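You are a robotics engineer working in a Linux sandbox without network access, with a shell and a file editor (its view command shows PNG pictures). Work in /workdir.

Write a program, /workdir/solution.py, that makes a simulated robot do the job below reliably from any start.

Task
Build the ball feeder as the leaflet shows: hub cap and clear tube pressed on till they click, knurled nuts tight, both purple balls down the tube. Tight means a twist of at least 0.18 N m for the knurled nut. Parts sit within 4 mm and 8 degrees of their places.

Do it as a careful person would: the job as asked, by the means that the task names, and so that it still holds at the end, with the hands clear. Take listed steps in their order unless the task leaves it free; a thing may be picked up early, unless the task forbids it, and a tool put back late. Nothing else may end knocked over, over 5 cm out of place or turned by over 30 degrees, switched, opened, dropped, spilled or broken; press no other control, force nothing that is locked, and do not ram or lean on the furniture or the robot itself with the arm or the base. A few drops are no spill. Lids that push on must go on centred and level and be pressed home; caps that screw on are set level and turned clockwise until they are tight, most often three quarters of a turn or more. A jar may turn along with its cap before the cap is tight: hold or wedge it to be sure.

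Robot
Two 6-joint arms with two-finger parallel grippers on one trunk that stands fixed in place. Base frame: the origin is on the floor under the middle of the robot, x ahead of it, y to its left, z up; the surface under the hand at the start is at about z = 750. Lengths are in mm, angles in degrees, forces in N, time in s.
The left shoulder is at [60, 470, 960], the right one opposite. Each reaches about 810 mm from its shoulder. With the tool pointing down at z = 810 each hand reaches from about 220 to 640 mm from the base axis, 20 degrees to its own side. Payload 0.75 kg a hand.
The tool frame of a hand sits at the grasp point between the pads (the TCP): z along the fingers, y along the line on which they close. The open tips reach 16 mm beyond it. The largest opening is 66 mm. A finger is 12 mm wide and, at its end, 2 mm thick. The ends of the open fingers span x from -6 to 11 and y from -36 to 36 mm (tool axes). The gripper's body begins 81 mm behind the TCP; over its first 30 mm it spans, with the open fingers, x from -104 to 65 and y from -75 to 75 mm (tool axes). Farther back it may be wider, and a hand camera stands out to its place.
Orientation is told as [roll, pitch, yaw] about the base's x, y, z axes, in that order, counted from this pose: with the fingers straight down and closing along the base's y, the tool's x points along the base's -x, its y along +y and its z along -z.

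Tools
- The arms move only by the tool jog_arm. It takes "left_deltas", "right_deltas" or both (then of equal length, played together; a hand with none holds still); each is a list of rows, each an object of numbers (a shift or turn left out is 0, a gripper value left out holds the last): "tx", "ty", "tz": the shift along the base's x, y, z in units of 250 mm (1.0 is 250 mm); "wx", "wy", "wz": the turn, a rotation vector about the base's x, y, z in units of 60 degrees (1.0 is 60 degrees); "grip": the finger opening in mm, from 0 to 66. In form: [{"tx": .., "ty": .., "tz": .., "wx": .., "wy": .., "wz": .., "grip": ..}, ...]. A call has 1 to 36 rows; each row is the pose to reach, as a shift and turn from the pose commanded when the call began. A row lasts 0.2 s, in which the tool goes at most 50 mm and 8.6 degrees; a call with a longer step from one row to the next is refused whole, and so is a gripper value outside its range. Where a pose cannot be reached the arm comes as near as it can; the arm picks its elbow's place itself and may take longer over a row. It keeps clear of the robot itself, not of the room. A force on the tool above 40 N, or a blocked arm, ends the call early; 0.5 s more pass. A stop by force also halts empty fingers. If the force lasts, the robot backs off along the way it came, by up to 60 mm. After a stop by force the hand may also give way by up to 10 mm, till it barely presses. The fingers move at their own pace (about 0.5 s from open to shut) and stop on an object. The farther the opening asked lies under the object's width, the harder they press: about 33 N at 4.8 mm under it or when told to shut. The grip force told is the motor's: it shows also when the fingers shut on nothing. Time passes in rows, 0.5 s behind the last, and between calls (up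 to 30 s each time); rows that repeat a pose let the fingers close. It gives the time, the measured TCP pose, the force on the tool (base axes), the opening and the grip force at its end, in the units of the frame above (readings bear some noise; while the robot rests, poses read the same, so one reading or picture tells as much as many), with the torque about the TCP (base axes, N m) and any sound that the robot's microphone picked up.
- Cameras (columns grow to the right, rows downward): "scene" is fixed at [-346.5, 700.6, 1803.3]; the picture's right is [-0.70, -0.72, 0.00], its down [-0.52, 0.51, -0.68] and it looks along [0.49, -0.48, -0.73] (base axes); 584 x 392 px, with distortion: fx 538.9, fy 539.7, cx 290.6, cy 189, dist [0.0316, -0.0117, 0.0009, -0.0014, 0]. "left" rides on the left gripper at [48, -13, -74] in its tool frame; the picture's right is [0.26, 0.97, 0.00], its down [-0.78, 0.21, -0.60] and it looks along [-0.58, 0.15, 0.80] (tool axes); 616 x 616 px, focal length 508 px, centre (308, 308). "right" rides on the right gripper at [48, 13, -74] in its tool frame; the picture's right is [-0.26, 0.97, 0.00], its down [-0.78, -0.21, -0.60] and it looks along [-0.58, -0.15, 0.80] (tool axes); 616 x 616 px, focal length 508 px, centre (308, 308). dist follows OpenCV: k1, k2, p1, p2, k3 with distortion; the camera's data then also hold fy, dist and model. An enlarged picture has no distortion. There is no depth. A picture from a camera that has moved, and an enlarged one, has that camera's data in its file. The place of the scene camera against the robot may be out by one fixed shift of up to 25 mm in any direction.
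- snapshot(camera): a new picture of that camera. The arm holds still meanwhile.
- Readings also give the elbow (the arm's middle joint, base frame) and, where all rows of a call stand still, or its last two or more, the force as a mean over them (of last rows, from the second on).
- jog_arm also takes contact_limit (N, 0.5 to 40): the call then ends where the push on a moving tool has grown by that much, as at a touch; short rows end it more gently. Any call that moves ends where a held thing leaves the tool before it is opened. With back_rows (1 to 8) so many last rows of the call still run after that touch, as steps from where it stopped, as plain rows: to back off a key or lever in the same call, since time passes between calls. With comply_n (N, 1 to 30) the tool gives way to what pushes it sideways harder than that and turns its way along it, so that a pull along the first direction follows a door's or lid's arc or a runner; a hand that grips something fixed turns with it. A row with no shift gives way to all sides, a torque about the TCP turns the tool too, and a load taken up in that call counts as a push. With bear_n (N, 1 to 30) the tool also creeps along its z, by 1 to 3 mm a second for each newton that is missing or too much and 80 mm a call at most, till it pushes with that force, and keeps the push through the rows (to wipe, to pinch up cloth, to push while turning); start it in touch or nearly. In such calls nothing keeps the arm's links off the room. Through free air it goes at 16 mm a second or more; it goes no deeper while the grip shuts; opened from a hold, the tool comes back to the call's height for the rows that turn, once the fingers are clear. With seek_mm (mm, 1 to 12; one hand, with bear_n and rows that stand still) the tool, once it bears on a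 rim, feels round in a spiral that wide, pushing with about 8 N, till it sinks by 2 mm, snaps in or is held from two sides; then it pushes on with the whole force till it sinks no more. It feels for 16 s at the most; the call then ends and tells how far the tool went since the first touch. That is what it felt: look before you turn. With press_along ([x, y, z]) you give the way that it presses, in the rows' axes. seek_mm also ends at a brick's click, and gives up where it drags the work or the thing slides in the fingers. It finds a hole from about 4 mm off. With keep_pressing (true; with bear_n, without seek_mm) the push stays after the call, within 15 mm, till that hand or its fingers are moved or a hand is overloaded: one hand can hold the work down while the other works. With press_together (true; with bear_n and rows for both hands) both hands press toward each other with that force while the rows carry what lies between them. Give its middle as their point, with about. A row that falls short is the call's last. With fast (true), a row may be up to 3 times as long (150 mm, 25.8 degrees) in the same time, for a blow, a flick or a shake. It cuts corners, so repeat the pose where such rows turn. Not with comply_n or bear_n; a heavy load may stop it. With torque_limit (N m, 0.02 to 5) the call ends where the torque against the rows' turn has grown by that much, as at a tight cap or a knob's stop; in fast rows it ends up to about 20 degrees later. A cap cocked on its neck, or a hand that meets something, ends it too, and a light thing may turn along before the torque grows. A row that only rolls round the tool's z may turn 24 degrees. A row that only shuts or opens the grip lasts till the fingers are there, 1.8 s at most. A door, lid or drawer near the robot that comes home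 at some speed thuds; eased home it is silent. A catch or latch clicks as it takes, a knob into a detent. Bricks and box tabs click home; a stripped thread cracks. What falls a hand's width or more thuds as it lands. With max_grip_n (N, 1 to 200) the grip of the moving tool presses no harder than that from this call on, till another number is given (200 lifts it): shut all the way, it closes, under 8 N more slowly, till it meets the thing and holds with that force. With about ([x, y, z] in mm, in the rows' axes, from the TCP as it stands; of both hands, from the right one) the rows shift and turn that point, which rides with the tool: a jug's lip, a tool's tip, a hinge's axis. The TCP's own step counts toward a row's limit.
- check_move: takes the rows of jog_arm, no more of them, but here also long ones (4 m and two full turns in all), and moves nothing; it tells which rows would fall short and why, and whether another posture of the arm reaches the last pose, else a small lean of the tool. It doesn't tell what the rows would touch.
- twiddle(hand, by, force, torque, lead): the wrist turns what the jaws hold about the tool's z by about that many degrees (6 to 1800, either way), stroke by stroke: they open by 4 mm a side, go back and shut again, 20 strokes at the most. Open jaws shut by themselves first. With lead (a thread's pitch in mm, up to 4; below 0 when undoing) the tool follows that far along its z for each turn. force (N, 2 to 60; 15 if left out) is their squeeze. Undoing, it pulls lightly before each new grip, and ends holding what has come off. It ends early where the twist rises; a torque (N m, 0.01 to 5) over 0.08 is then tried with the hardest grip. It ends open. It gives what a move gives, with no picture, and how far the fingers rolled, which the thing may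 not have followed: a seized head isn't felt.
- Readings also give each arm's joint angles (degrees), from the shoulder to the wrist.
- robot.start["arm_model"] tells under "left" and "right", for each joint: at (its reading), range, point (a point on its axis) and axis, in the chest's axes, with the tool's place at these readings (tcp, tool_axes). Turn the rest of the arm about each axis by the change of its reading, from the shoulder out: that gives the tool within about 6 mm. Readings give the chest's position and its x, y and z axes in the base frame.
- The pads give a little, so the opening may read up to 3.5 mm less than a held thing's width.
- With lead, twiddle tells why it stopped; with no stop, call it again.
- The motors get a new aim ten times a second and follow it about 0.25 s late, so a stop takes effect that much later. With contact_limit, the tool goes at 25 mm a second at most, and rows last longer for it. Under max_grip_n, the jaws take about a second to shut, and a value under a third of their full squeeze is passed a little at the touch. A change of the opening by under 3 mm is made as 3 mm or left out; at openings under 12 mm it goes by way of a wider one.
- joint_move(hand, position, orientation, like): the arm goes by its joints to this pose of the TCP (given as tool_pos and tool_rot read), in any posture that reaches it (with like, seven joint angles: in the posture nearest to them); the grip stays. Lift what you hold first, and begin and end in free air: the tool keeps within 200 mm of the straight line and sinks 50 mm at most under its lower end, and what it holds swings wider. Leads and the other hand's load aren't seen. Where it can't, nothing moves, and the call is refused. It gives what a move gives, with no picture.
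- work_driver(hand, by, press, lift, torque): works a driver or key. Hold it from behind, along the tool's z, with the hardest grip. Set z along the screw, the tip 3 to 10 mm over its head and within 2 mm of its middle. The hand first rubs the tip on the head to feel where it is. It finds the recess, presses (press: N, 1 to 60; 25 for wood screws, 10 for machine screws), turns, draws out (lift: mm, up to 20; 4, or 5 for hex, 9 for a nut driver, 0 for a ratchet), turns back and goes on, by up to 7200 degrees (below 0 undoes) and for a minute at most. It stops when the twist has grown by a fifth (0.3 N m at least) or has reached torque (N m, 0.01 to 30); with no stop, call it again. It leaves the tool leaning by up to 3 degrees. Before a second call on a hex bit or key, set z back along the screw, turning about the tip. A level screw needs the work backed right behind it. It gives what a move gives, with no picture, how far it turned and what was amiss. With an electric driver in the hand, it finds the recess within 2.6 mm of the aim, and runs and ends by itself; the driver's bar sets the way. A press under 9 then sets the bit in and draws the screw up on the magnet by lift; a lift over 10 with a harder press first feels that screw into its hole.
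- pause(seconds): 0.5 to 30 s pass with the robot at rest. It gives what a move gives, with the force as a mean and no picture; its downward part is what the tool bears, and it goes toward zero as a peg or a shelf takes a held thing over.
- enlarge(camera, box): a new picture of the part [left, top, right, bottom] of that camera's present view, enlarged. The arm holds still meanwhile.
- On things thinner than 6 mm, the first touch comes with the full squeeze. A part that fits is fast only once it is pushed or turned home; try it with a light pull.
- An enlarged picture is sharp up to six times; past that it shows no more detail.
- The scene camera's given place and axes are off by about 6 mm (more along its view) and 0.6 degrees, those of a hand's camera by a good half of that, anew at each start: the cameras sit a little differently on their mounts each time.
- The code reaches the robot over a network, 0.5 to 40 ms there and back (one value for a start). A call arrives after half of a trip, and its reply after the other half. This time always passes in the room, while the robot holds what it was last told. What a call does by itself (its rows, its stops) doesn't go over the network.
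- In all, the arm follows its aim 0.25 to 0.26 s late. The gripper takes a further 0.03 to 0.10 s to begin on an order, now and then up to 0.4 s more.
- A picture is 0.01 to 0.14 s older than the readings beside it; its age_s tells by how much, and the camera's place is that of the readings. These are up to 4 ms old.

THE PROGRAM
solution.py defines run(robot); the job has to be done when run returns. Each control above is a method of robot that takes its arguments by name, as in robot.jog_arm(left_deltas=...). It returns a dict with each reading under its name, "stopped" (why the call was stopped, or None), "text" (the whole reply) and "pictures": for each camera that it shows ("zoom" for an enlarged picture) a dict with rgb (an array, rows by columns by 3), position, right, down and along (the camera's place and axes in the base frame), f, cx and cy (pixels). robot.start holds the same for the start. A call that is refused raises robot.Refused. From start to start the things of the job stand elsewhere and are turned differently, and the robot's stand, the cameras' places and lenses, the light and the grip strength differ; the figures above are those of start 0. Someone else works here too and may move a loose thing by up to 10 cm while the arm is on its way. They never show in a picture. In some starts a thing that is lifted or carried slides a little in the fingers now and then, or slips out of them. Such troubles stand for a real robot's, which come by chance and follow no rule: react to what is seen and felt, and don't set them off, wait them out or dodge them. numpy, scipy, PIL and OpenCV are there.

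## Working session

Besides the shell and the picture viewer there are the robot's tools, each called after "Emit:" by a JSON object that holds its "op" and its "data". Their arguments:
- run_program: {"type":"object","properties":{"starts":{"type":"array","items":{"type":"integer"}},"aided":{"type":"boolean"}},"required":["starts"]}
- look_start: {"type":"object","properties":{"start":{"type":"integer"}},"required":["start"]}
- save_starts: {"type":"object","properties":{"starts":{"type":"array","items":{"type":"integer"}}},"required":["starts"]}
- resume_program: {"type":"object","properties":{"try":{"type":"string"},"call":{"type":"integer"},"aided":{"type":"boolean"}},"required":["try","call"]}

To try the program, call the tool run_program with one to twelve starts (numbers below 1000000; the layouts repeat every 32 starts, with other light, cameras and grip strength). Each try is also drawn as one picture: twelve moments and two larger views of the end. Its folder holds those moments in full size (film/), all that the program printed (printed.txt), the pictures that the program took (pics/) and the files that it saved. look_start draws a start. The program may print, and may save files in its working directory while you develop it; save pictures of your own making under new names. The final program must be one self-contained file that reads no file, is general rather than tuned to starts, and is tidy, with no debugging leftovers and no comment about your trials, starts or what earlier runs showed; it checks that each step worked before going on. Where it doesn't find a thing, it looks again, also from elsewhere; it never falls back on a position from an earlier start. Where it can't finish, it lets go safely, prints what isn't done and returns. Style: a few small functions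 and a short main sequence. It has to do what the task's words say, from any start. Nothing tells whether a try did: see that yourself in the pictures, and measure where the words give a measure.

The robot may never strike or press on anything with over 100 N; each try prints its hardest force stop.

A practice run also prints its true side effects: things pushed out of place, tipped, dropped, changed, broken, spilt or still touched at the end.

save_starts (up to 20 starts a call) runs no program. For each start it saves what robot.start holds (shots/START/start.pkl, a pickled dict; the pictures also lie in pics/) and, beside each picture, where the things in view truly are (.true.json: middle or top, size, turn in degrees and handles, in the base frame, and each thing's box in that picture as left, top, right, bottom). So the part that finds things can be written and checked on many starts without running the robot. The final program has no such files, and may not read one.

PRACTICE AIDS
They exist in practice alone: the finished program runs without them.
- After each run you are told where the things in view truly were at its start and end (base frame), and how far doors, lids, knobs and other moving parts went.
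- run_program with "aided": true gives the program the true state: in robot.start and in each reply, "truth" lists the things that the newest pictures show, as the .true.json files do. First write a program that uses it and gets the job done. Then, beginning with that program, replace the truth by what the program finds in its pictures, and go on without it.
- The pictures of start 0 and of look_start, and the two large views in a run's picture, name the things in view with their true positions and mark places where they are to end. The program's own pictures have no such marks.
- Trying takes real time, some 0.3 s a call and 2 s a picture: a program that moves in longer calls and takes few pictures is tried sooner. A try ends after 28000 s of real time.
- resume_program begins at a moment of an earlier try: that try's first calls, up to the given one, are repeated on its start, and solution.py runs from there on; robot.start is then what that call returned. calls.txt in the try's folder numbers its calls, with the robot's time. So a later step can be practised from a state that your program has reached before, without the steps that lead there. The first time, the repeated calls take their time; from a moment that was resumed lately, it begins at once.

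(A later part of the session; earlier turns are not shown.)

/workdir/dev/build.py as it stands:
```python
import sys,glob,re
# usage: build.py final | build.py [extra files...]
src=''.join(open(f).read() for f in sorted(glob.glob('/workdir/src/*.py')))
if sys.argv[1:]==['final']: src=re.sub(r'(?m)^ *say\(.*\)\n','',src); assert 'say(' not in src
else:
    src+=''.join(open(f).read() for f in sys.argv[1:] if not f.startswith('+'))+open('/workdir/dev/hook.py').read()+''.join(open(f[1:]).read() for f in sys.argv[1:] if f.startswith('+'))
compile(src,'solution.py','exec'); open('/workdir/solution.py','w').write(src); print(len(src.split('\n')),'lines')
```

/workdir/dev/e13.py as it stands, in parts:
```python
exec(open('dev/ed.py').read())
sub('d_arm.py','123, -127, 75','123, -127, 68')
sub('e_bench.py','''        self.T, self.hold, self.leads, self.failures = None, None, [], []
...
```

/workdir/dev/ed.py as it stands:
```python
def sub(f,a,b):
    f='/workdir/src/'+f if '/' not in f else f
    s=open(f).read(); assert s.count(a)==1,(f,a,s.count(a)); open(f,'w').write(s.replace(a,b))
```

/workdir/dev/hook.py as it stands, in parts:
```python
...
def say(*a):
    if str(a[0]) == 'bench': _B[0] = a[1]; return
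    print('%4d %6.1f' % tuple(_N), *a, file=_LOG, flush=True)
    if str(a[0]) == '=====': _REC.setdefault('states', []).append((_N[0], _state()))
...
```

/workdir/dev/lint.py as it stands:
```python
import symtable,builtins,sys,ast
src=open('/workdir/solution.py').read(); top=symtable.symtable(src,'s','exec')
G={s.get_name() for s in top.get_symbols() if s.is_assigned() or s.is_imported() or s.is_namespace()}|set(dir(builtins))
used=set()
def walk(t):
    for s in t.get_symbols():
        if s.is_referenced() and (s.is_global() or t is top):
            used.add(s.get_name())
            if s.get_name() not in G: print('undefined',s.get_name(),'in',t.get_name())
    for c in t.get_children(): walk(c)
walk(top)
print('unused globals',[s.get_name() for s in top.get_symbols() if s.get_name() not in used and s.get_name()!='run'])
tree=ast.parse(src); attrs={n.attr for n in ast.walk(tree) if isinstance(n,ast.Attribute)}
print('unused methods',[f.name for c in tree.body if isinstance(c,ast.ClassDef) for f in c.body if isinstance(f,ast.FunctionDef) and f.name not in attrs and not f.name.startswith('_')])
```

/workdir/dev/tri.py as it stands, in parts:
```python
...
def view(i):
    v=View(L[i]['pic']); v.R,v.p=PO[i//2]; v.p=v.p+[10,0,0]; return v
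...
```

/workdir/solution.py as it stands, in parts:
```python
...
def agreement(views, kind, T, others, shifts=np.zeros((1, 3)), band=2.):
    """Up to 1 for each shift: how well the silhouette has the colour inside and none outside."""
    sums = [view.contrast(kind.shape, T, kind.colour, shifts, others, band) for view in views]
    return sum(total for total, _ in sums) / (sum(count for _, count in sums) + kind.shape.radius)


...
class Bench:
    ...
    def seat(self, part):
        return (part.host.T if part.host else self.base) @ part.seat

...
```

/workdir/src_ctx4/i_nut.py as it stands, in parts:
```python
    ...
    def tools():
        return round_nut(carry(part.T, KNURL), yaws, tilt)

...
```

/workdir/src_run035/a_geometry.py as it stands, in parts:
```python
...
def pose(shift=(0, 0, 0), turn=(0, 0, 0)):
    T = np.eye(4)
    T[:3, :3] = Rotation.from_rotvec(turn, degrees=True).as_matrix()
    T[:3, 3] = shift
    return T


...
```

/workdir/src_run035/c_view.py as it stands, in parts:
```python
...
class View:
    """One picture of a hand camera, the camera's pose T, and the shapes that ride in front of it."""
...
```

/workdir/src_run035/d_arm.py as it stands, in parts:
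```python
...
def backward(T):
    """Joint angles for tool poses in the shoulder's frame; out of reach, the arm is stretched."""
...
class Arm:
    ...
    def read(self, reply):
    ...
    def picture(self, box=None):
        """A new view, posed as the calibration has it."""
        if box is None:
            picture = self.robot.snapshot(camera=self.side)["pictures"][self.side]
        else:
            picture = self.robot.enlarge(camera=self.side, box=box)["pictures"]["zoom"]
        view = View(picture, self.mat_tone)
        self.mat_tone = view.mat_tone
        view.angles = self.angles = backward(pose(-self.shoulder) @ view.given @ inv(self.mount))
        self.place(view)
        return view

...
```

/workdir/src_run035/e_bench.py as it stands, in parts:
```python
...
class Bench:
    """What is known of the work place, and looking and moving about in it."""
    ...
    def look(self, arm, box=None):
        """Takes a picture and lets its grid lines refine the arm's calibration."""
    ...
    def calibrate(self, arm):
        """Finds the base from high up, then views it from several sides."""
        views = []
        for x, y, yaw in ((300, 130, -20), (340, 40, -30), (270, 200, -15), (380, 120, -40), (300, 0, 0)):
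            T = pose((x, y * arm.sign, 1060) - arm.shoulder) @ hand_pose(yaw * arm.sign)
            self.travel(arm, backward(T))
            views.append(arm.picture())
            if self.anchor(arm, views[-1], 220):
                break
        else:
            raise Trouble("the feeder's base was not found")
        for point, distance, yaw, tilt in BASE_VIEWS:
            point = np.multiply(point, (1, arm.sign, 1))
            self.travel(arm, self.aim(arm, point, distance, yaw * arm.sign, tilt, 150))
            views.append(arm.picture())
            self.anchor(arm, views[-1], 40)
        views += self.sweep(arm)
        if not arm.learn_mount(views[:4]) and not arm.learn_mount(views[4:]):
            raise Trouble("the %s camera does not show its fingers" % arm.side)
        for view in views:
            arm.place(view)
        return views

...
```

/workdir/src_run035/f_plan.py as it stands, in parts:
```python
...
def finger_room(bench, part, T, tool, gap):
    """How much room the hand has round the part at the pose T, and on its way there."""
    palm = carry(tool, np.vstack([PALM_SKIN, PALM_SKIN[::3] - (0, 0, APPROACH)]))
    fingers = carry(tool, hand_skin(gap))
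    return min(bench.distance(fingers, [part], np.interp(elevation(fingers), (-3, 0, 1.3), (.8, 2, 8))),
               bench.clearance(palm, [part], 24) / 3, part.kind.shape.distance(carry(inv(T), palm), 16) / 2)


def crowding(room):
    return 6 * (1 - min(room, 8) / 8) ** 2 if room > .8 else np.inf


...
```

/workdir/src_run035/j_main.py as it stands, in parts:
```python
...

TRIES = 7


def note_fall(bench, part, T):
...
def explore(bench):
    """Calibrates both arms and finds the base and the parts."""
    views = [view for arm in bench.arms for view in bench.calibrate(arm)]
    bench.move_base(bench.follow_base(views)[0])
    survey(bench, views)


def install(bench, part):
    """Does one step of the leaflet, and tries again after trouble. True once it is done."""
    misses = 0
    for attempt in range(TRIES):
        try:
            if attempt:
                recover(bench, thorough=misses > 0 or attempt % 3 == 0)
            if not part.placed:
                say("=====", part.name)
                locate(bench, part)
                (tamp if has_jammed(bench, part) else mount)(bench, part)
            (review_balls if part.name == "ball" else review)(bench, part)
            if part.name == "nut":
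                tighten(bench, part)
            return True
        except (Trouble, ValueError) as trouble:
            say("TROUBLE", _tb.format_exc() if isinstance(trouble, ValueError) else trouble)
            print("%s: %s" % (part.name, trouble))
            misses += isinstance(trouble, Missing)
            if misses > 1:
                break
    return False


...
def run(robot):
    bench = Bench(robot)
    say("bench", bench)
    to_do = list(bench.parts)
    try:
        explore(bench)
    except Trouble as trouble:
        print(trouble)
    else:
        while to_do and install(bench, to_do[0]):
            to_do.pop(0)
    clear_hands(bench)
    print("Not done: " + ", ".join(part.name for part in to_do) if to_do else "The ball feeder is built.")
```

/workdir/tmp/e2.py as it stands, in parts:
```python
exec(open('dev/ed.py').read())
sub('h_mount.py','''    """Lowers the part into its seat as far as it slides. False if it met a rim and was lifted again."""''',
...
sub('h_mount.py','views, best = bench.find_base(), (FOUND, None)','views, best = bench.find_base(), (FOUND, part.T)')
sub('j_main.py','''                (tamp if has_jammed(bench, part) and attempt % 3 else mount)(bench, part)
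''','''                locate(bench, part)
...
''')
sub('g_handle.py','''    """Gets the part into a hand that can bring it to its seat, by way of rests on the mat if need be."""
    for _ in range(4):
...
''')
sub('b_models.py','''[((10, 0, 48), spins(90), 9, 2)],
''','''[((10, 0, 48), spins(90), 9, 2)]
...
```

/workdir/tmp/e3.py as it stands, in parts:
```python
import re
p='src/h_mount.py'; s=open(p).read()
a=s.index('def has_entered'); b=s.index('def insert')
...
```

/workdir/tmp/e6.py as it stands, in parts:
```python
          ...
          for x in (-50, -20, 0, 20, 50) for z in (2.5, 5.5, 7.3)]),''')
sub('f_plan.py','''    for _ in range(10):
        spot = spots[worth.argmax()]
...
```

```bash
cd /workdir; python3 dev/over.py 35 | sed 's/ | /\n/g' | grep -E "^---|tighten|ball|tube|!!" | cut -c1-200; awk '/===== chute/{f=1} /===== shelf/{f=0} f' runs/035_start42/log.txt | grep -v "  other [-0-9.]*  \|look\|line_up" | cut -c1-170 | head -60
```

```text
--- start 39 [' 730 1358.2 cpu 131.049839281']
tighten@312 right tilt 0 sweep 170 ...........R....R..R rv.80/.85
tighten@496 right tilt 0 sweep 170 ............R..R rv.74/.82
tube@620  r in0.6 pppp rv.41/.85
ball@665  in-0.3
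ball@696  in-1.8 balls [0.09 0.12]
--- start 42 ['1047 1750.5 cpu 154.206214958']
chute@92   in0.7 rv.91/.54 rv.86/.50 !!the chute does not sit in its place
tighten@367 right tilt 40 sweep 50 ............................................R..R rv.81/.92
tighten@744 right tilt 15 sweep 110 ...................R..R rv.78/.80
tube@921  in-0.1 pppp rv.44/.92
ball@952   in-0.1
ball@995   in1.4 balls [0.12 0.16]
--- start 45 [' 766 1355.6 cpu 106.786902412']
tighten@274 right tilt 20 sweep 110 ...................R...R..R rv.79/.89
tighten@509 right tilt 0 sweep 170 .............R...R..R rv.74/.81
tube@671  in0.7 ppp rv.43/.84
ball@704  in-0.6
ball@730  in-0.9 balls [0.07 0.1 ]
--- start 46 [' 934 1756.2 cpu 174.76559720999998']
shelf@123  rrrrrrrrrrrr !!the shelf does not go in
tighten@539 left tilt 0 sweep 170 .............R..R rv.77/.72
tighten@699 right tilt 0 sweep 170 .............R..R rv.75/.75
tube@835  in0.5 pppp rv.43/.89
ball@869  in-2.0
ball@897  in-1.6 balls [0.26 0.23 0.16]
--- start 47 [' 685 1288.0 cpu 103.511129663']
tighten@307 right tilt 0 sweep 170 ..R..........R..R rv.76/.85
tighten@467 right tilt 0 sweep 170 ............R..R rv.71/.74
tube@593  in0.3 ppp rv.37/.84
ball@624  in-1.8
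ball@654  in0.5 balls [0.19 0.23]
--- start 52 [' 693 1282.3 cpu 116.431831121']
tighten@282 left tilt 10 sweep 130 .................R..R rv.77/.67
tighten@469 right tilt 0 sweep 170 ............R..R rv.76/.80
tube@591  r in0.7 pppp rv.55/.92
ball@632  in-2.3
ball@659  in-1.9 balls [0.12 0.14]
  92  196.0 ===== chute
  97  205.1 search chute 0.90 [-70.8 181.1  -0.2] 0 |
  97  205.1 plan chute cost 5.3 [('left', [0.0, 0.0, 13.0], 'tilts', [0, 0], array([-154.,   92.,    0.])), ('right', [0.0, -12.0, 13.0], 'tilts', [5, 5], array([-22., -3
  99  214.5    track 0.88 [ 0.12  0.17 -0.21  0.43 -0.33  0.31]
 101  216.1    track 0.92 [ 0.16  0.02 -0.07  0.05 -0.23 -0.04]
 105  224.2    closed 25.9 32.5 moved [ 0.13  0.43  0.41  0.    0.   -0.1 ]
 108  230.9    hold 0.89 [ 0.32  0.25 -0.24  0.22  0.01 -0.21] gap 25.9
 109  232.9    lower [-0.93  0.78 11.97] led 0.0 [ 4.7 -6.1 -1.4]
 110  235.0    lower [-0.9   1.15 -0.05] led 2.0 [ 0.4 -0.2  6.7]
 117  248.8 search chute 0.89 [-154.6   93.4    0.2] 0 |
 117  248.8 plan chute cost 1.2 [('right', [0.0, -12.0, 13.0], 'tilts', [5, 5], array([-22., -37.,  18.]))]
 120  256.5    track 0.77 [-0.24 -0.12 -0.35  0.03  0.91  0.19]
 122  258.1    track 0.82 [ 0.03 -0.35 -0.67  0.15 -0.26 -0.06]
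 126  265.5    closed 25.8 32.7 moved [-0.13  0.01  0.48  0.09 -0.01  0.3 ]
 130  278.1    hold 0.85 [ 1.14  0.03 -0.21 -0.04 -0.55  0.23] gap 25.8
 130  278.1    base [ 0.19 -0.1   0.11] at [0.2  0.16 0.1 ] met 0.93
 132  279.5    hold 0.80 [ 0.39  0.02 -0.15 -0.11 -0.31  0.24] gap 25.8
 132  279.5    base [ 0.1  -0.05  0.03] at [0.3  0.11 0.13] met 0.96
 138  300.3    lower [ 0.33 -0.69  6.9 ] led 0.0 [-0.5 -0.2  1.3]
 139  301.6    lower [1.42 0.3  2.91] led 4.9 [ 0.6 -0.1  5.3]
 140  302.7    lower [1.54 0.55 0.69] led 7.6 [-2.6 -1.6  9.6]
 140  302.7    lower [1.54 0.55 0.69] led 7.6 [-2.6 -1.6  9.6]
 140  302.7    left 0.7 [-2.6 -1.6  9.6]
 147  314.6    base [-0.12 -0.08 -0.1 ] at [0.18 0.03 0.03] met 0.78
 147  314.6    review 0.91 met 0.54 [ 2.95  0.64  2.7  -0.   -3.49  0.2 ] [-0.51  0.19 -0.29  0.03  0.01 -0.25]
 153  322.9    review 0.86 met 0.50 [ 3.08  0.72  2.16  0.18 -3.5   0.18] [-0.18  0.14  0.19  0.04  0.   -0.23]
 153  322.9 TROUBLE the chute does not sit in its place
 161  333.8    base [ 0.01  0.04 -0.03] at [ 0.19  0.07 -0.  ] met 0.81
 161  333.8 ===== chute
 167  339.9 plan chute cost 1.6 [('right', [0.0, -12.0, 13.0], 'tilts', [9, 5], array([-22., -37.,  18.]))]
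 169  343.9    track 0.84 [ 0.09  0.04 -0.05  0.01  0.06  0.08]
 171  345.8    track 0.86 [-0.05 -0.05 -0.22 -0.02  0.01 -0.  ]
 177  361.0    closed 25.8 33.6 moved [-0.71  0.3   0.62 -0.09  0.01 -0.09]
 180  365.5    hold 0.84 [ 1.07 -0.02 -0.54  0.03 -0.8   0.37] gap 25.8
 180  365.5    base [0.17 0.13 0.14] at [0.36 0.2  0.14] met 0.96
 182  367.6    hold 0.83 [ 0.59 -0.07 -0.14  0.12 -0.22  0.36] gap 25.8
 182  367.6    base [-0.11  0.07  0.  ] at [0.25 0.27 0.14] met 0.94
 186  380.5    lower [-0.07 -0.61  8.65] led 0.0 [-0.5 -0.7  1.6]
 187  381.8    lower [ 0.63  0.12 -0.64] led 1.4 [-0.9  0.7  2.9]
 187  381.8    lower [ 0.63  0.12 -0.64] led 1.4 [-0.9  0.7  2.9]
 187  381.8    left -0.6 [-0.9  0.7  2.9]
 194  393.4    base [ 0.06 -0.13 -0.16] at [ 0.31  0.14 -0.02] met 0.83
 194  393.4    review 0.85 met 0.85 [ 0.51  0.01 -0.41  0.29 -0.09  0.14] [ 0.51 -0.06 -0.43  0.   -0.    0.06]
```

```bash
cd /workdir; export OMP_NUM_THREADS=1; python3 - <<'E'
exec(open('dev/ed.py').read())
sub('d_arm.py','''        self.mat_tone = view.mat_tone
        view.angles = self.angles = backward(pose(-self.shoulder) @ view.given @ inv(self.mount))
''','''        self.mat_tone, view.angles = view.mat_tone, self.angles
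''')
E
grep -n "\.given\|box=\|(box)\|, box)" src/*.py; cat > dev/x_stop.py <<'E'

def _run(robot):
    bench = Bench(robot)
    say("bench", bench)
    explore(bench)
    for k in (2, 5):
        print(install(bench, bench.parts[k]))
E
echo
```

```text
src/c_view.py:39:        self.given = pose(picture["position"])
src/c_view.py:41:        self.given[:3, :3] = Rotation.from_matrix(axes).as_matrix()
src/d_arm.py:70:        given = View(robot.start["pictures"][side]).given
src/d_arm.py:156:    def picture(self, box=None):
src/d_arm.py:161:            picture = self.robot.enlarge(camera=self.side, box=box)["pictures"]["zoom"]
src/e_bench.py:143:    def look(self, arm, box=None):
src/e_bench.py:145:        view = arm.picture(box)
```

```bash
cd /workdir; export OMP_NUM_THREADS=1; python3 - <<'E'
exec(open('dev/ed.py').read())
sub('d_arm.py','''    def picture(self, box=None):
        """A new view, posed as the calibration has it."""
        if box is None:
            picture = self.robot.snapshot(camera=self.side)["pictures"][self.side]
        else:
            picture = self.robot.enlarge(camera=self.side, box=box)["pictures"]["zoom"]
        view = View(picture, self.mat_tone)
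''','''    def picture(self):
        """A new view, posed as the calibration has it."""
        view = View(self.robot.snapshot(camera=self.side)["pictures"][self.side], self.mat_tone)
''')
sub('e_bench.py','def look(self, arm, box=None):','def look(self, arm):')
sub('e_bench.py','arm.picture(box)','arm.picture()')
E
sed -i 's/for k in (2, 5)/for k in (1, 2)/' dev/x_stop.py; python3 dev/build.py +dev/x_stop.py
```

```text
2164 lines
```

Emit:
{"op": "run_program", "data": {"starts": [46,39,47,52,42,32], "aided": true}}

```text
start 46: the program ran to its end; ended at 255 s after 128 calls; force stops 0; side effects: none; picture: runs/036_start46/film.png
truly, at the start (base frame, mm): servo middle [370.0, 130.0, 795.0], turned 29.0 degrees; ball chute middle [248.0, 115.0, 771.0], turned -22.0 degrees; shelf plate middle [425.0, -210.0, 767.0], turned -90.0 degrees; pocket wheel middle [365.0, 289.0, 772.0], turned 28.0 degrees; tube bridge middle [352.0, -210.0, 774.0], turned -90.0 degrees; purple ball middle [273.0, 12.0, 766.0], turned -46.0 degrees; purple ball middle [241.0, 228.0, 766.0], turned -108.0 degrees; knurled nut middle [252.0, -132.0, 764.0], turned -127.0 degrees; knurled nut middle [237.0, -193.0, 764.0], turned -79.0 degrees; hub cap middle [227.0, 364.0, 759.0], turned 170.0 degrees; clear tube middle [416.0, -317.0, 770.0], turned -9.0 degrees; feeder base middle [390.0, 10.0, 807.0], turned -90.0 degrees; green work board middle [340.0, 10.0, 757.0], turned -90.0 degrees; ball feeder leaflet middle [572.0, -20.0, 883.0], turned -90.0 degrees; craft stick middle [495.0, -400.0, 751.0], turned -78.0 degrees; ball dish middle [545.0, -500.0, 768.0], turned -90.0 degrees
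truly, at the end (base frame, mm): servo middle [370.0, 130.0, 795.0], turned 29.0 degrees; ball chute middle [368.0, -27.0, 789.0], turned -90.0 degrees; shelf plate middle [422.0, 10.0, 810.0], turned -90.0 degrees; pocket wheel middle [365.0, 289.0, 772.0], turned 28.0 degrees; tube bridge middle [352.0, -210.0, 774.0], turned -90.0 degrees; purple ball middle [273.0, 12.0, 766.0], turned -46.0 degrees; purple ball middle [241.0, 228.0, 766.0], turned -108.0 degrees; knurled nut middle [252.0, -132.0, 764.0], turned -127.0 degrees; knurled nut middle [237.0, -193.0, 764.0], turned -79.0 degrees; hub cap middle [227.0, 364.0, 759.0], turned 170.0 degrees; clear tube middle [416.0, -317.0, 770.0], turned -9.0 degrees; feeder base middle [390.0, 10.0, 807.0], turned -90.0 degrees; green work board middle [340.0, 10.0, 757.0], turned -90.0 degrees; ctrl key middle [565.0, 490.0, 854.0], slid to -0.0 (shut 0.0, open 2.0); ball feeder leaflet middle [572.0, -20.0, 883.0], turned -90.0 degrees; space key middle [625.0, 404.0, 854.0], slid to -0.0 (shut 0.0, open 2.0)
truly, parts that move: ctrl key slides from 0 (shut) to 2 (open) mm: -0 at the start, -0 to -0 on the way, -0 at the end; fn key slides from 0 (shut) to 2 (open) mm: -0 at the start, -0 to -0 on the way, -0 at the end; alt key slides from 0 (shut) to 2 (open) mm: -0 at the start, -0 to -0 on the way, -0 at the end; left shift key slides from 0 (shut) to 2 (open) mm: -0 at the start, -0 to -0 on the way, -0 at the end; Z key slides from 0 (shut) to 2 (open) mm: -0 at the start, -0 to -0 on the way, -0 at the end; space key slides from 0 (shut) to 2 (open) mm: -0 at the start, -0 to -0 on the way, -0 at the end
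True
True

start 39: the program ran to its end; ended at 176 s after 100 calls; force stops 0; side effects: none; picture: runs/036_start39/film.png
truly, at the start (base frame, mm): servo middle [370.0, -25.0, 795.0], turned 176.0 degrees; ball chute middle [347.0, -310.0, 771.0], turned -76.0 degrees; shelf plate middle [425.0, -360.0, 767.0], turned -90.0 degrees; pocket wheel middle [423.0, 183.0, 772.0], turned 162.0 degrees; tube bridge middle [343.0, -475.0, 771.0], turned 104.0 degrees; purple ball middle [300.0, -171.0, 766.0], turned 10.0 degrees; purple ball middle [240.0, 163.0, 766.0], turned -116.0 degrees; knurled nut middle [216.0, -439.0, 764.0], turned 43.0 degrees; knurled nut middle [343.0, -260.0, 764.0], turned -168.0 degrees; hub cap middle [261.0, -456.0, 764.0], turned 94.0 degrees; clear tube middle [267.0, -24.0, 770.0], turned -28.0 degrees; green work board middle [340.0, -140.0, 757.0], turned -90.0 degrees; feeder base middle [390.0, -140.0, 807.0], turned -90.0 degrees; craft stick middle [495.0, -550.0, 751.0], turned -78.0 degrees; ball feeder leaflet middle [572.0, -170.0, 883.0], turned -90.0 degrees; green ball middle [540.0, -637.0, 769.0], turned 90.0 degrees
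truly, at the end (base frame, mm): servo middle [370.0, -25.0, 795.0], turned 176.0 degrees; ball chute middle [368.0, -178.0, 789.0], turned -90.0 degrees; shelf plate middle [422.0, -140.0, 810.0], turned 90.0 degrees; pocket wheel middle [423.0, 183.0, 772.0], turned 162.0 degrees; purple ball middle [300.0, -171.0, 766.0], turned 10.0 degrees; purple ball middle [240.0, 163.0, 766.0], turned -116.0 degrees; knurled nut middle [216.0, -439.0, 764.0], turned 43.0 degrees; knurled nut middle [343.0, -260.0, 764.0], turned -167.0 degrees; clear tube middle [267.0, -27.0, 770.0], turned -84.0 degrees; feeder base middle [390.0, -140.0, 807.0], turned -90.0 degrees; green work board middle [340.0, -140.0, 757.0], turned -90.0 degrees; ctrl key middle [565.0, 340.0, 854.0], slid to -0.0 (shut 0.0, open 2.0); ball feeder leaflet middle [572.0, -170.0, 883.0], turned -90.0 degrees; left shift key middle [588.0, 346.0, 854.0], slid to -0.0 (shut 0.0, open 2.0); fn key middle [577.0, 323.0, 854.0], slid to -0.0 (shut 0.0, open 2.0); alt key middle [589.0, 306.0, 854.0], slid to -0.0 (shut 0.0, open 2.0)
truly, parts that move: carrying handle turns from 0 (shut) to 90 (open) degrees: 0 at the start, 0 to 0 on the way, 0 at the end; ctrl key slides from 0 (shut) to 2 (open) mm: -0 at the start, -0 to -0 on the way, -0 at the end; fn key slides from 0 (shut) to 2 (open) mm: -0 at the start, -0 to -0 on the way, -0 at the end; alt key slides from 0 (shut) to 2 (open) mm: -0 at the start, -0 to -0 on the way, -0 at the end; left shift key slides from 0 (shut) to 2 (open) mm: -0 at the start, -0 to -0 on the way, -0 at the end; Z key slides from 0 (shut) to 2 (open) mm: -0 at the start, -0 to -0 on the way, -0 at the end
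True
True

start 47: the program ran to its end; ended at 199 s after 104 calls; force stops 0; side effects: none; picture: runs/036_start47/film.png
truly, at the start (base frame, mm): servo middle [393.0, 46.0, 795.0], turned 26.0 degrees; ball chute middle [283.0, 20.0, 771.0], turned 91.0 degrees; shelf plate middle [425.0, -360.0, 767.0], turned -90.0 degrees; pocket wheel middle [415.0, 139.0, 772.0], turned -111.0 degrees; tube bridge middle [257.0, -222.0, 774.0], turned -87.0 degrees; purple ball middle [223.0, 337.0, 759.0], turned -12.0 degrees; purple ball middle [274.0, 199.0, 766.0], turned 73.0 degrees; knurled nut middle [275.0, -107.0, 764.0], turned -122.0 degrees; knurled nut middle [376.0, -257.0, 764.0], turned -65.0 degrees; hub cap middle [216.0, -48.0, 764.0], turned -28.0 degrees; clear tube middle [256.0, -419.0, 770.0], turned 13.0 degrees; feeder base middle [390.0, -140.0, 807.0], turned -90.0 degrees; green work board middle [340.0, -140.0, 757.0], turned -90.0 degrees; ball feeder leaflet middle [572.0, -170.0, 883.0], turned -90.0 degrees; carrying handle middle [627.0, 192.0, 793.0], turned to 0.0 degrees (shut 0.0, open 90.0); left arrow key middle [661.0, 203.0, 854.0], slid to -0.0 (shut 0.0, open 2.0)
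truly, at the end (base frame, mm): servo middle [393.0, 46.0, 795.0], turned 26.0 degrees; ball chute middle [368.0, -177.0, 789.0], turned -90.0 degrees; shelf plate middle [421.0, -141.0, 810.0], turned 90.0 degrees; pocket wheel middle [415.0, 139.0, 772.0], turned -111.0 degrees; tube bridge middle [257.0, -222.0, 774.0], turned -87.0 degrees; purple ball middle [223.0, 337.0, 759.0], turned -12.0 degrees; purple ball middle [274.0, 199.0, 766.0], turned 73.0 degrees; knurled nut middle [275.0, -107.0, 764.0], turned -123.0 degrees; knurled nut middle [376.0, -257.0, 764.0], turned -65.0 degrees; hub cap middle [216.0, -48.0, 764.0], turned -29.0 degrees; clear tube middle [254.0, -416.0, 770.0], turned 126.0 degrees; feeder base middle [390.0, -140.0, 807.0], turned -90.0 degrees; green work board middle [340.0, -140.0, 757.0], turned -90.0 degrees; ctrl key middle [565.0, 340.0, 854.0], slid to -0.0 (shut 0.0, open 2.0); ball feeder leaflet middle [572.0, -170.0, 883.0], turned -90.0 degrees; left shift key middle [588.0, 346.0, 854.0], slid to -0.0 (shut 0.0, open 2.0)
truly, parts that move: carrying handle turns from 0 (shut) to 90 (open) degrees: 0 at the start, 0 to 0 on the way, 0 at the end; left arrow key slides from 0 (shut) to 2 (open) mm: -0 at the start, -0 to -0 on the way, -0 at the end; fn key slides from 0 (shut) to 2 (open) mm: -0 at the start, -0 to -0 on the way, -0 at the end; ctrl key slides from 0 (shut) to 2 (open) mm: -0 at the start, -0 to -0 on the way, -0 at the end; alt key slides from 0 (shut) to 2 (open) mm: -0 at the start, -0 to -0 on the way, -0 at the end; left shift key slides from 0 (shut) to 2 (open) mm: -0 at the start, -0 to -0 on the way, -0 at the end; Z key slides from 0 (shut) to 2 (open) mm: -0 at the start, -0 to -0 on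 the way, -0 at the end; caps key slides from 0 (shut) to 2 (open) mm: -0 at the start, -0 to -0 on the way, -0 at the end
True
True

start 52: the program ran to its end; ended at 211 s after 114 calls; force stops 0; side effects: none; picture: runs/036_start52/film.png
truly, at the start (base frame, mm): servo middle [220.0, 116.0, 795.0], turned 103.0 degrees; ball chute middle [388.0, -148.0, 771.0], turned -87.0 degrees; shelf plate middle [425.0, -260.0, 767.0], turned -90.0 degrees; pocket wheel middle [371.0, 227.0, 772.0], turned 112.0 degrees; tube bridge middle [291.0, -367.0, 771.0], turned -114.0 degrees; purple ball middle [238.0, -89.0, 766.0], turned -135.0 degrees; purple ball middle [264.0, 105.0, 766.0], turned 180.0 degrees; knurled nut middle [414.0, -368.0, 764.0], turned 177.0 degrees; knurled nut middle [220.0, -259.0, 764.0], turned 42.0 degrees; hub cap middle [255.0, 20.0, 764.0], turned -104.0 degrees; clear tube middle [377.0, -231.0, 770.0], turned 3.0 degrees; green work board middle [340.0, -40.0, 757.0], turned -90.0 degrees; feeder base middle [390.0, -40.0, 807.0], turned -90.0 degrees; craft stick middle [495.0, -450.0, 751.0], turned -78.0 degrees; ball feeder leaflet middle [572.0, -70.0, 883.0], turned -90.0 degrees; green ball middle [540.0, -537.0, 769.0], turned 90.0 degrees
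truly, at the end (base frame, mm): servo middle [220.0, 116.0, 795.0], turned 103.0 degrees; ball chute middle [368.0, -77.0, 789.0], turned -90.0 degrees; shelf plate middle [421.0, -40.0, 810.0], turned 90.0 degrees; pocket wheel middle [371.0, 227.0, 772.0], turned 112.0 degrees; tube bridge middle [291.0, -367.0, 771.0], turned -114.0 degrees; purple ball middle [238.0, -89.0, 766.0], turned -135.0 degrees; purple ball middle [264.0, 105.0, 766.0], turned 180.0 degrees; knurled nut middle [220.0, -259.0, 764.0], turned 42.0 degrees; hub cap middle [255.0, 20.0, 764.0], turned -104.0 degrees; clear tube middle [380.0, -231.0, 770.0], turned 7.0 degrees; feeder base middle [390.0, -40.0, 807.0], turned -90.0 degrees; green work board middle [340.0, -40.0, 757.0], turned -90.0 degrees; ctrl key middle [565.0, 440.0, 854.0], slid to -0.0 (shut 0.0, open 2.0); fn key middle [577.0, 423.0, 854.0], slid to -0.0 (shut 0.0, open 2.0); alt key middle [589.0, 406.0, 854.0], slid to -0.0 (shut 0.0, open 2.0); left shift key middle [588.0, 446.0, 854.0], slid to -0.0 (shut 0.0, open 2.0)
truly, parts that move: ctrl key slides from 0 (shut) to 2 (open) mm: -0 at the start, -0 to -0 on the way, -0 at the end; fn key slides from 0 (shut) to 2 (open) mm: -0 at the start, -0 to -0 on the way, -0 at the end; alt key slides from 0 (shut) to 2 (open) mm: -0 at the start, -0 to -0 on the way, -0 at the end; left shift key slides from 0 (shut) to 2 (open) mm: -0 at the start, -0 to -0 on the way, -0 at the end; Z key slides from 0 (shut) to 2 (open) mm: -0 at the start, -0 to -0 on the way, -0 at the end
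True
True

start 42: the program ran to its end; ended at 245 s after 128 calls; force stops 0; side effects: none; picture: runs/036_start42/film.png
truly, at the start (base frame, mm): servo middle [572.0, 57.0, 795.0], turned -5.0 degrees; ball chute middle [469.0, 91.0, 771.0], turned -133.0 degrees; shelf plate middle [575.0, -310.0, 767.0], turned -90.0 degrees; pocket wheel middle [566.0, 210.0, 772.0], turned -20.0 degrees; tube bridge middle [477.0, -264.0, 774.0], turned -48.0 degrees; purple ball middle [385.0, 205.0, 766.0], turned -95.0 degrees; purple ball middle [484.0, 157.0, 766.0], turned 162.0 degrees; knurled nut middle [371.0, -362.0, 764.0], turned 160.0 degrees; knurled nut middle [463.0, -422.0, 764.0], turned -4.0 degrees; hub cap middle [398.0, 268.0, 759.0], turned -6.0 degrees; clear tube middle [379.0, -115.0, 770.0], turned 2.0 degrees; green work board middle [490.0, -90.0, 757.0], turned -90.0 degrees; feeder base middle [540.0, -90.0, 807.0], turned -90.0 degrees; ball feeder leaflet middle [722.0, -120.0, 883.0], turned -90.0 degrees
truly, at the end (base frame, mm): servo middle [572.0, 57.0, 795.0], turned -5.0 degrees; ball chute middle [518.0, -127.0, 789.0], turned -90.0 degrees; shelf plate middle [572.0, -90.0, 810.0], turned -90.0 degrees; pocket wheel middle [566.0, 210.0, 772.0], turned -20.0 degrees; tube bridge middle [477.0, -264.0, 774.0], turned -48.0 degrees; purple ball middle [385.0, 205.0, 766.0], turned -95.0 degrees; purple ball middle [484.0, 157.0, 766.0], turned 162.0 degrees; knurled nut middle [371.0, -362.0, 764.0], turned 160.0 degrees; hub cap middle [398.0, 268.0, 759.0], turned -6.0 degrees; clear tube middle [382.0, -116.0, 770.0], turned -11.0 degrees; feeder base middle [540.0, -90.0, 807.0], turned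 -90.0 degrees; green work board middle [490.0, -90.0, 757.0], turned -90.0 degrees; ball feeder leaflet middle [722.0, -120.0, 883.0], turned -90.0 degrees; ctrl key middle [715.0, 390.0, 854.0], slid to -0.0 (shut 0.0, open 2.0); fn key middle [727.0, 373.0, 854.0], slid to -0.0 (shut 0.0, open 2.0); alt key middle [739.0, 356.0, 854.0], slid to -0.0 (shut 0.0, open 2.0)
truly, parts that move: carrying handle turns from 0 (shut) to 90 (open) degrees: 0 at the start, 0 to 0 on the way, 0 at the end; space key slides from 0 (shut) to 2 (open) mm: -0 at the start, -0 to -0 on the way, -0 at the end; ctrl key slides from 0 (shut) to 2 (open) mm: -0 at the start, -0 to -0 on the way, -0 at the end; fn key slides from 0 (shut) to 2 (open) mm: -0 at the start, -0 to -0 on the way, -0 at the end; alt key slides from 0 (shut) to 2 (open) mm: -0 at the start, -0 to -0 on the way, -0 at the end; X key slides from 0 (shut) to 2 (open) mm: -0 at the start, -0 to -0 on the way, -0 at the end; left shift key slides from 0 (shut) to 2 (open) mm: -0 at the start, -0 to -0 on the way, -0 at the end; Z key slides from 0 (shut) to 2 (open) mm: -0 at the start, -0 to -0 on the way, -0 at the end
True
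True

start 32: the program ran to its end; ended at 190 s after 100 calls; force stops 0; side effects: none; picture: runs/036_start32/film.png
truly, at the start (base frame, mm): servo middle [247.0, 243.0, 795.0], turned 115.0 degrees; ball chute middle [246.0, 1.0, 771.0], turned 82.0 degrees; shelf plate middle [425.0, -160.0, 767.0], turned -90.0 degrees; pocket wheel middle [386.0, 371.0, 772.0], turned 42.0 degrees; tube bridge middle [340.0, -287.0, 771.0], turned -9.0 degrees; purple ball middle [252.0, 109.0, 766.0], turned -154.0 degrees; purple ball middle [226.0, 319.0, 766.0], turned -16.0 degrees; knurled nut middle [258.0, -81.0, 764.0], turned 32.0 degrees; knurled nut middle [371.0, -153.0, 764.0], turned -88.0 degrees; hub cap middle [358.0, -48.0, 764.0], turned -9.0 degrees; clear tube middle [321.0, 200.0, 770.0], turned 77.0 degrees; feeder base middle [390.0, 60.0, 807.0], turned -90.0 degrees; green work board middle [340.0, 60.0, 757.0], turned -90.0 degrees; ball feeder leaflet middle [572.0, 30.0, 883.0], turned -90.0 degrees; craft stick middle [495.0, -350.0, 751.0], turned -78.0 degrees; carrying handle middle [627.0, 392.0, 793.0], turned to 0.0 degrees (shut 0.0, open 90.0)
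truly, at the end (base frame, mm): servo middle [247.0, 243.0, 795.0], turned 115.0 degrees; ball chute middle [368.0, 22.0, 789.0], turned -90.0 degrees; shelf plate middle [421.0, 59.0, 810.0], turned -90.0 degrees; pocket wheel middle [386.0, 371.0, 772.0], turned 42.0 degrees; tube bridge middle [340.0, -287.0, 771.0], turned -9.0 degrees; purple ball middle [252.0, 109.0, 766.0], turned -154.0 degrees; purple ball middle [226.0, 319.0, 766.0], turned -16.0 degrees; knurled nut middle [258.0, -81.0, 764.0], turned 32.0 degrees; knurled nut middle [371.0, -153.0, 764.0], turned -88.0 degrees; hub cap middle [358.0, -48.0, 764.0], turned -9.0 degrees; clear tube middle [321.0, 203.0, 770.0], turned 84.0 degrees; feeder base middle [390.0, 60.0, 807.0], turned -90.0 degrees; green work board middle [340.0, 60.0, 757.0], turned -90.0 degrees; space key middle [625.0, 454.0, 854.0], slid to -0.0 (shut 0.0, open 2.0); ball feeder leaflet middle [572.0, 30.0, 883.0], turned -90.0 degrees; Z key middle [604.0, 524.0, 854.0], slid to -0.0 (shut 0.0, open 2.0)
truly, parts that move: carrying handle turns from 0 (shut) to 90 (open) degrees: 0 at the start, 0 to 0 on the way, 0 at the end; space key slides from 0 (shut) to 2 (open) mm: -0 at the start, -0 to -0 on the way, -0 at the end; C key slides from 0 (shut) to 2 (open) mm: -0 at the start, -0 to -0 on the way, -0 at the end; D key slides from 0 (shut) to 2 (open) mm: -0 at the start, -0 to -0 on the way, -0 at the end; ctrl key slides from 0 (shut) to 2 (open) mm: -0 at the start, -0 to -0 on the way, -0 at the end; fn key slides from 0 (shut) to 2 (open) mm: -0 at the start, -0 to -0 on the way, -0 at the end; alt key slides from 0 (shut) to 2 (open) mm: -0 at the start, -0 to -0 on the way, -0 at the end; Z key slides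 from 0 (shut) to 2 (open) mm: -0 at the start, -0 to -0 on the way, -0 at the end
True
True
```

```bash
cd /workdir; python3 dev/over.py 36 | cut -c1-260; grep -h "ends\|RIM" runs/036_start*/log.txt | cut -c1-100
```

```text
--- start 32 [' 100  189.5 cpu 45.786490775']
chute@34  in-0.0 rv.84/.83 | shelf@62  in-0.6 rv.85/.99
--- start 39 [' 100  175.8 cpu 51.138412961']
chute@36  in-0.6 rv.92/.96 | shelf@63  in-0.0 rv.88/.99
--- start 42 [' 128  244.8 cpu 60.117523664']
chute@36   in-0.7 rv.86/.87 | shelf@93  in-0.8 rv.83/.99
--- start 46 [' 128  255.0 cpu 56.977875334']
chute@34   in-0.2 rv.87/.86 | shelf@88  in-0.5 rv.84/.99
--- start 47 [' 104  199.3 cpu 49.398928825']
chute@36  in-0.1 rv.87/.84 | shelf@68  in-0.4 rv.86/.00
--- start 52 [' 114  211.2 cpu 44.741548636999994']
chute@34  in-0.5 rv.82/.75 | shelf@61  r in0.0 rv.89/.99
  84  168.1    ends 41 left -2.0 [-3.26 -2.48]
  87  170.8    ends 31 left -4.6 [-4.13 -5.2 ]
  89  172.5    ends 21 left -2.0 [-1.4  -2.58]
  91  174.2    ends 11 left -2.1 [-1.96 -2.39]
  93  175.8    ends 0 left -0.7 [-0.37 -0.8 ]
  85  159.5    ends 41 left -2.0 [-2.37 -1.85]
  87  161.1    ends 31 left -2.3 [-2.46 -2.07]
  89  162.8    ends 21 left -2.3 [-2.51 -2.08]
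  91  164.5    ends 11 left -2.6 [-2.68 -2.41]
  93  166.2    ends 0 left -0.0 [-0.13  0.05]
 113  225.2    ends 41 left -2.9 [-3.47 -2.85]
 115  226.9    ends 31 left -2.2 [-2.2  -2.16]
 117  228.5    ends 21 left -1.0 [-1.06 -0.99]
 119  230.2    ends 11 left -1.9 [-1.88 -1.89]
 121  231.8    ends 0 left -0.8 [-0.76 -0.84]
 113  234.3    ends 41 left -0.3 [-0.44 -0.17]
 115  236.0    ends 31 left -2.3 [-1.84 -2.4 ]
 117  237.7    ends 21 left -1.3 [-0.71 -1.55]
 119  239.4    ends 11 left -3.2 [-3.49 -3.61]
 121  241.1    ends 0 left -0.5 [-0.37 -0.55]
  89  179.3    ends 41 left -1.5 [-2.43 -1.69]
  91  181.0    ends 31 left -2.2 [-2.4 -1.9]
  93  182.8    ends 21 left -1.1 [-1.22 -0.75]
  95  184.4    ends 11 left -3.2 [-3.46 -3.03]
  97  186.2    ends 0 left -0.3 [-0.76 -0.03]
  83  160.3    ends 41 left 6.2 [5.03 6.16]
  85  163.3    RIM [-0.54 -0.83 44.43 -0.08 -0.01  0.21] (0, 0)
  99  194.9    ends 41 left -4.0 [-5.13 -4.1 ]
 101  196.6    ends 31 left 0.1 [-0.07  0.11]
 103  198.1    ends 21 left -2.1 [-2.26 -2.05]
 105  199.7    ends 11 left -1.9 [-1.18 -1.77]
 107  201.4    ends 0 left -0.2 [0.05 0.03]
```

```bash
cd /workdir; export OMP_NUM_THREADS=1; python3 dev/build.py final; python3 dev/lint.py; awk 'length>112{print FILENAME": "FNR": "$0}' solution.py; sed -n 1,30p solution.py; grep -n "#" solution.py | grep -v "# -----" | cut -c1-170; grep -n "print(" solution.py
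```

```text
2088 lines
unused globals ['FINGER_ROOT', 'BOTH_Y', 'a', 'b']
unused methods []
solution.py: 226:     ((220, -245), (220, -440), (700, -440), (700, -245)), ((100, -440), (100, -900), (700, -900), (700, -440)))])
solution.py: 850:     """How far the hand is from the robot's deck and the arm's column, for tool poses in the shoulder's frame."""
solution.py: 1444:     return bench.arms[side], here.poses[here.costs[side, :, grip].argmin()], grip, target.T if target.rest else None
solution.py: 1580:         worth = agreement([view], part.kind, T, (), shifts, 1.5) - .002 * (norm(shifts, axis=1) + abs(pitch) / 2)
solution.py: 1807:         options += [(costs[i] + crowding(finger_room(bench, part, bench.seat(part), tools[i], 0)), arm, tools[i])
"""Builds the ball feeder as its leaflet shows.

Lengths are in mm, angles in degrees. Poses are 4x4 matrices in the bench frame: its origin is
on the mat under the middle of the feeder's base, and its axes run along the mat's grid.
The hand cameras calibrate each arm on that grid and find the parts by colour and outline.
"""
from copy import copy
from itertools import product

import cv2
import numpy as np
from numpy.linalg import inv, norm
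from scipy import ndimage
from scipy.optimize import least_squares
from scipy.spatial import ConvexHull, KDTree
from scipy.spatial.transform import Rotation

cv2.setNumThreads(1)


class Trouble(Exception):
    """A step did not work out."""


class Missing(Trouble):
    """A part is nowhere to be seen."""


class Resisted(Trouble):
    """A turn met its torque limit."""
218:# What is fixed to the work board (the ball tray, the shelf's two rests) and the leaflet behind it.
223:# The table beyond the work board, where other people's things stand.
292:MAKESHIFT = 10  # the cost of a grip that only serves to turn a part over or to get it out of a corner
326:# Bounds on log(red / green), log(blue / green) and log(brightness / the mat's brightness).
572:ROLLING_AREA = np.array([(-188, -620), (200, 700)])  # where a ball may have got to
573:FOUND, SUSPECT, CLEAR = .45, .22, .65  # scores of a fit
809:SLACK_GROWTH = np.array([0, .007, .002, 0, 0, 0])  # for each degree that the upper arm leans out
811:JOINT_STIFFNESS = np.array([80, 330, 300, 60, 100, 25])  # N m per radian
816:# How far the joint zeros, the camera's mount and the shoulder's place may be off, and the board slide.
1055:# For the left arm (mirrored for the right): the point looked at, its distance, yaw and tilt.
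1692:HOLES = np.array([(-62, 0, 0), (62, 0, 0)])  # where a plate goes over the posts
1693:NUT_HOME = 83.5  # the height of a nut that is down on the bridge
1694:# Rounds of tries to get a part in: how far beside the seat's middle each one aims.
1864:NUT_DOWN = 86  # a nut that stands higher than this is not on the bridge yet
1865:NUT_CAUGHT = 88.5  # a nut that stands higher than this after three turns has not caught the thread
1866:THREAD = 9 * 360  # half as much again as a nut has to be turned
2054:            print("%s: %s" % (part.name, trouble))
2073:            print("While clearing the hands:", trouble)
2082:        print(trouble)
2087:    print("Not done: " + ", ".join(part.name for part in to_do) if to_do else "The ball feeder is built.")
```

```bash
cd /workdir; export OMP_NUM_THREADS=1; python3 - <<'E'
exec(open('dev/ed.py').read())
sub('b_models.py','''    ((220, -245), (220, -440), (700, -440), (700, -245)), ((100, -440), (100, -900), (700, -900), (700, -440)))])''','''    ((220, -245), (220, -440), (700, -440), (700, -245)),
    ((100, -440), (100, -900), (700, -900), (700, -440)))])''')
sub('d_arm.py','''"""How far the hand is from the robot's deck and the arm's column, for tool poses in the shoulder's frame."""''','''"""How far the hand is from the deck and the arm's column, for tool poses in the shoulder's frame."""''')
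sub('f_plan.py','''    return bench.arms[side], here.poses[here.costs[side, :, grip].argmin()], grip, target.T if target.rest else None''','''    like = here.costs[side, :, grip].argmin()
    return bench.arms[side], here.poses[like], grip, target.T if target.rest else None''')
sub('g_handle.py','''        worth = agreement([view], part.kind, T, (), shifts, 1.5) - .002 * (norm(shifts, axis=1) + abs(pitch) / 2)
''','''        worth = agreement([view], part.kind, T, (), shifts, 1.5)
        worth -= .002 * (norm(shifts, axis=1) + abs(pitch) / 2)
''')
sub('h_mount.py','''        options += [(costs[i] + crowding(finger_room(bench, part, bench.seat(part), tools[i], 0)), arm, tools[i])
                    for i in np.argsort(costs)[:40]]
''','''        for i in np.argsort(costs)[:40]:
            room = finger_room(bench, part, bench.seat(part), tools[i], 0)
            options.append((costs[i] + crowding(room), arm, tools[i]))
''')
sub('j_main.py','''TRIES = 7
''','''TRIES = 7
MISHAPS = (Trouble, ValueError, IndexError, TypeError, cv2.error)  # a picture with too little in it upsets a fit
''')
s=open('src/j_main.py').read()
s=s.replace('except (Trouble, ValueError) as trouble','except MISHAPS as trouble').replace('''    except Trouble as trouble:
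        print(trouble)''','''    except MISHAPS as trouble:
        print("While looking round:", trouble)''').replace('isinstance(trouble, ValueError)','not isinstance(trouble, Trouble)')
s=s.replace("MISHAPS = (Trouble, ValueError, IndexError, TypeError, cv2.error)  # a picture with too little in it upsets a fit\n","# What can stop a step: trouble in the room, or a fit that gets too little from a picture.\nMISHAPS = (Trouble, ValueError, IndexError, TypeError, cv2.error)\n")
open('src/j_main.py','w').write(s)
E
python3 dev/t47.py | head -22 | grep pitch; python3 dev/build.py final; python3 dev/lint.py; awk 'length>112{print FILENAME": "FNR": "$0}' solution.py; tail -62 solution.py; rm -rf src_run037; cp -r src src_run037; cp solution.py tmp/final_037.py
```

```text
157 pitch [ 0.07  0.11 -0.19  0.02  0.69  0.2 ] 0.19663500785827637
159 pitch [-0.19  0.05 -0.55  0.07 13.4   0.17] 0.19305944442749023
161 pitch [-0.02  0.04 -0.89  0.08 14.7   0.12] 0.23812460899353027
163 pitch [ 0.21 -0.02 -1.61  0.11 19.76  0.1 ] 0.2345585823059082
2094 lines
unused globals ['FINGER_ROOT', 'BOTH_Y', 'a', 'b']
unused methods []
        survey(bench, views)
    for arm in bench.arms:
        if arm.held:
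            set_aside(bench, arm)


def explore(bench):
    """Calibrates both arms and finds the base and the parts."""
    views = [view for arm in bench.arms for view in bench.calibrate(arm)]
    bench.move_base(bench.follow_base(views)[0])
    survey(bench, views)


def install(bench, part):
    """Does one step of the leaflet, and tries again after trouble. True once it is done."""
    misses = 0
    for attempt in range(TRIES):
        try:
            if attempt:
                recover(bench, thorough=misses > 0 or attempt % 3 == 0)
            if not part.placed:
                locate(bench, part)
                (tamp if has_jammed(bench, part) else mount)(bench, part)
            (review_balls if part.name == "ball" else review)(bench, part)
            if part.name == "nut":
                tighten(bench, part)
            return True
        except MISHAPS as trouble:
            print("%s: %s" % (part.name, trouble))
            misses += isinstance(trouble, Missing)
            if misses > 1:
                break
    return False


def clear_hands(bench):
    """Puts down what a hand still holds, and takes both arms away from the work."""
    for _ in range(3):
        try:
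            for arm in bench.arms:
                free_hand(bench, arm)
                if arm.held:
                    set_aside(bench, arm)
            for arm in bench.arms:
                bench.park(arm)
            return
        except MISHAPS as trouble:
            print("While clearing the hands:", trouble)


def run(robot):
    bench = Bench(robot)
    to_do = list(bench.parts)
    try:
        explore(bench)
    except MISHAPS as trouble:
        print("While looking round:", trouble)
    else:
        while to_do and install(bench, to_do[0]):
            to_do.pop(0)
    clear_hands(bench)
    print("Not done: " + ", ".join(part.name for part in to_do) if to_do else "The ball feeder is built.")
```

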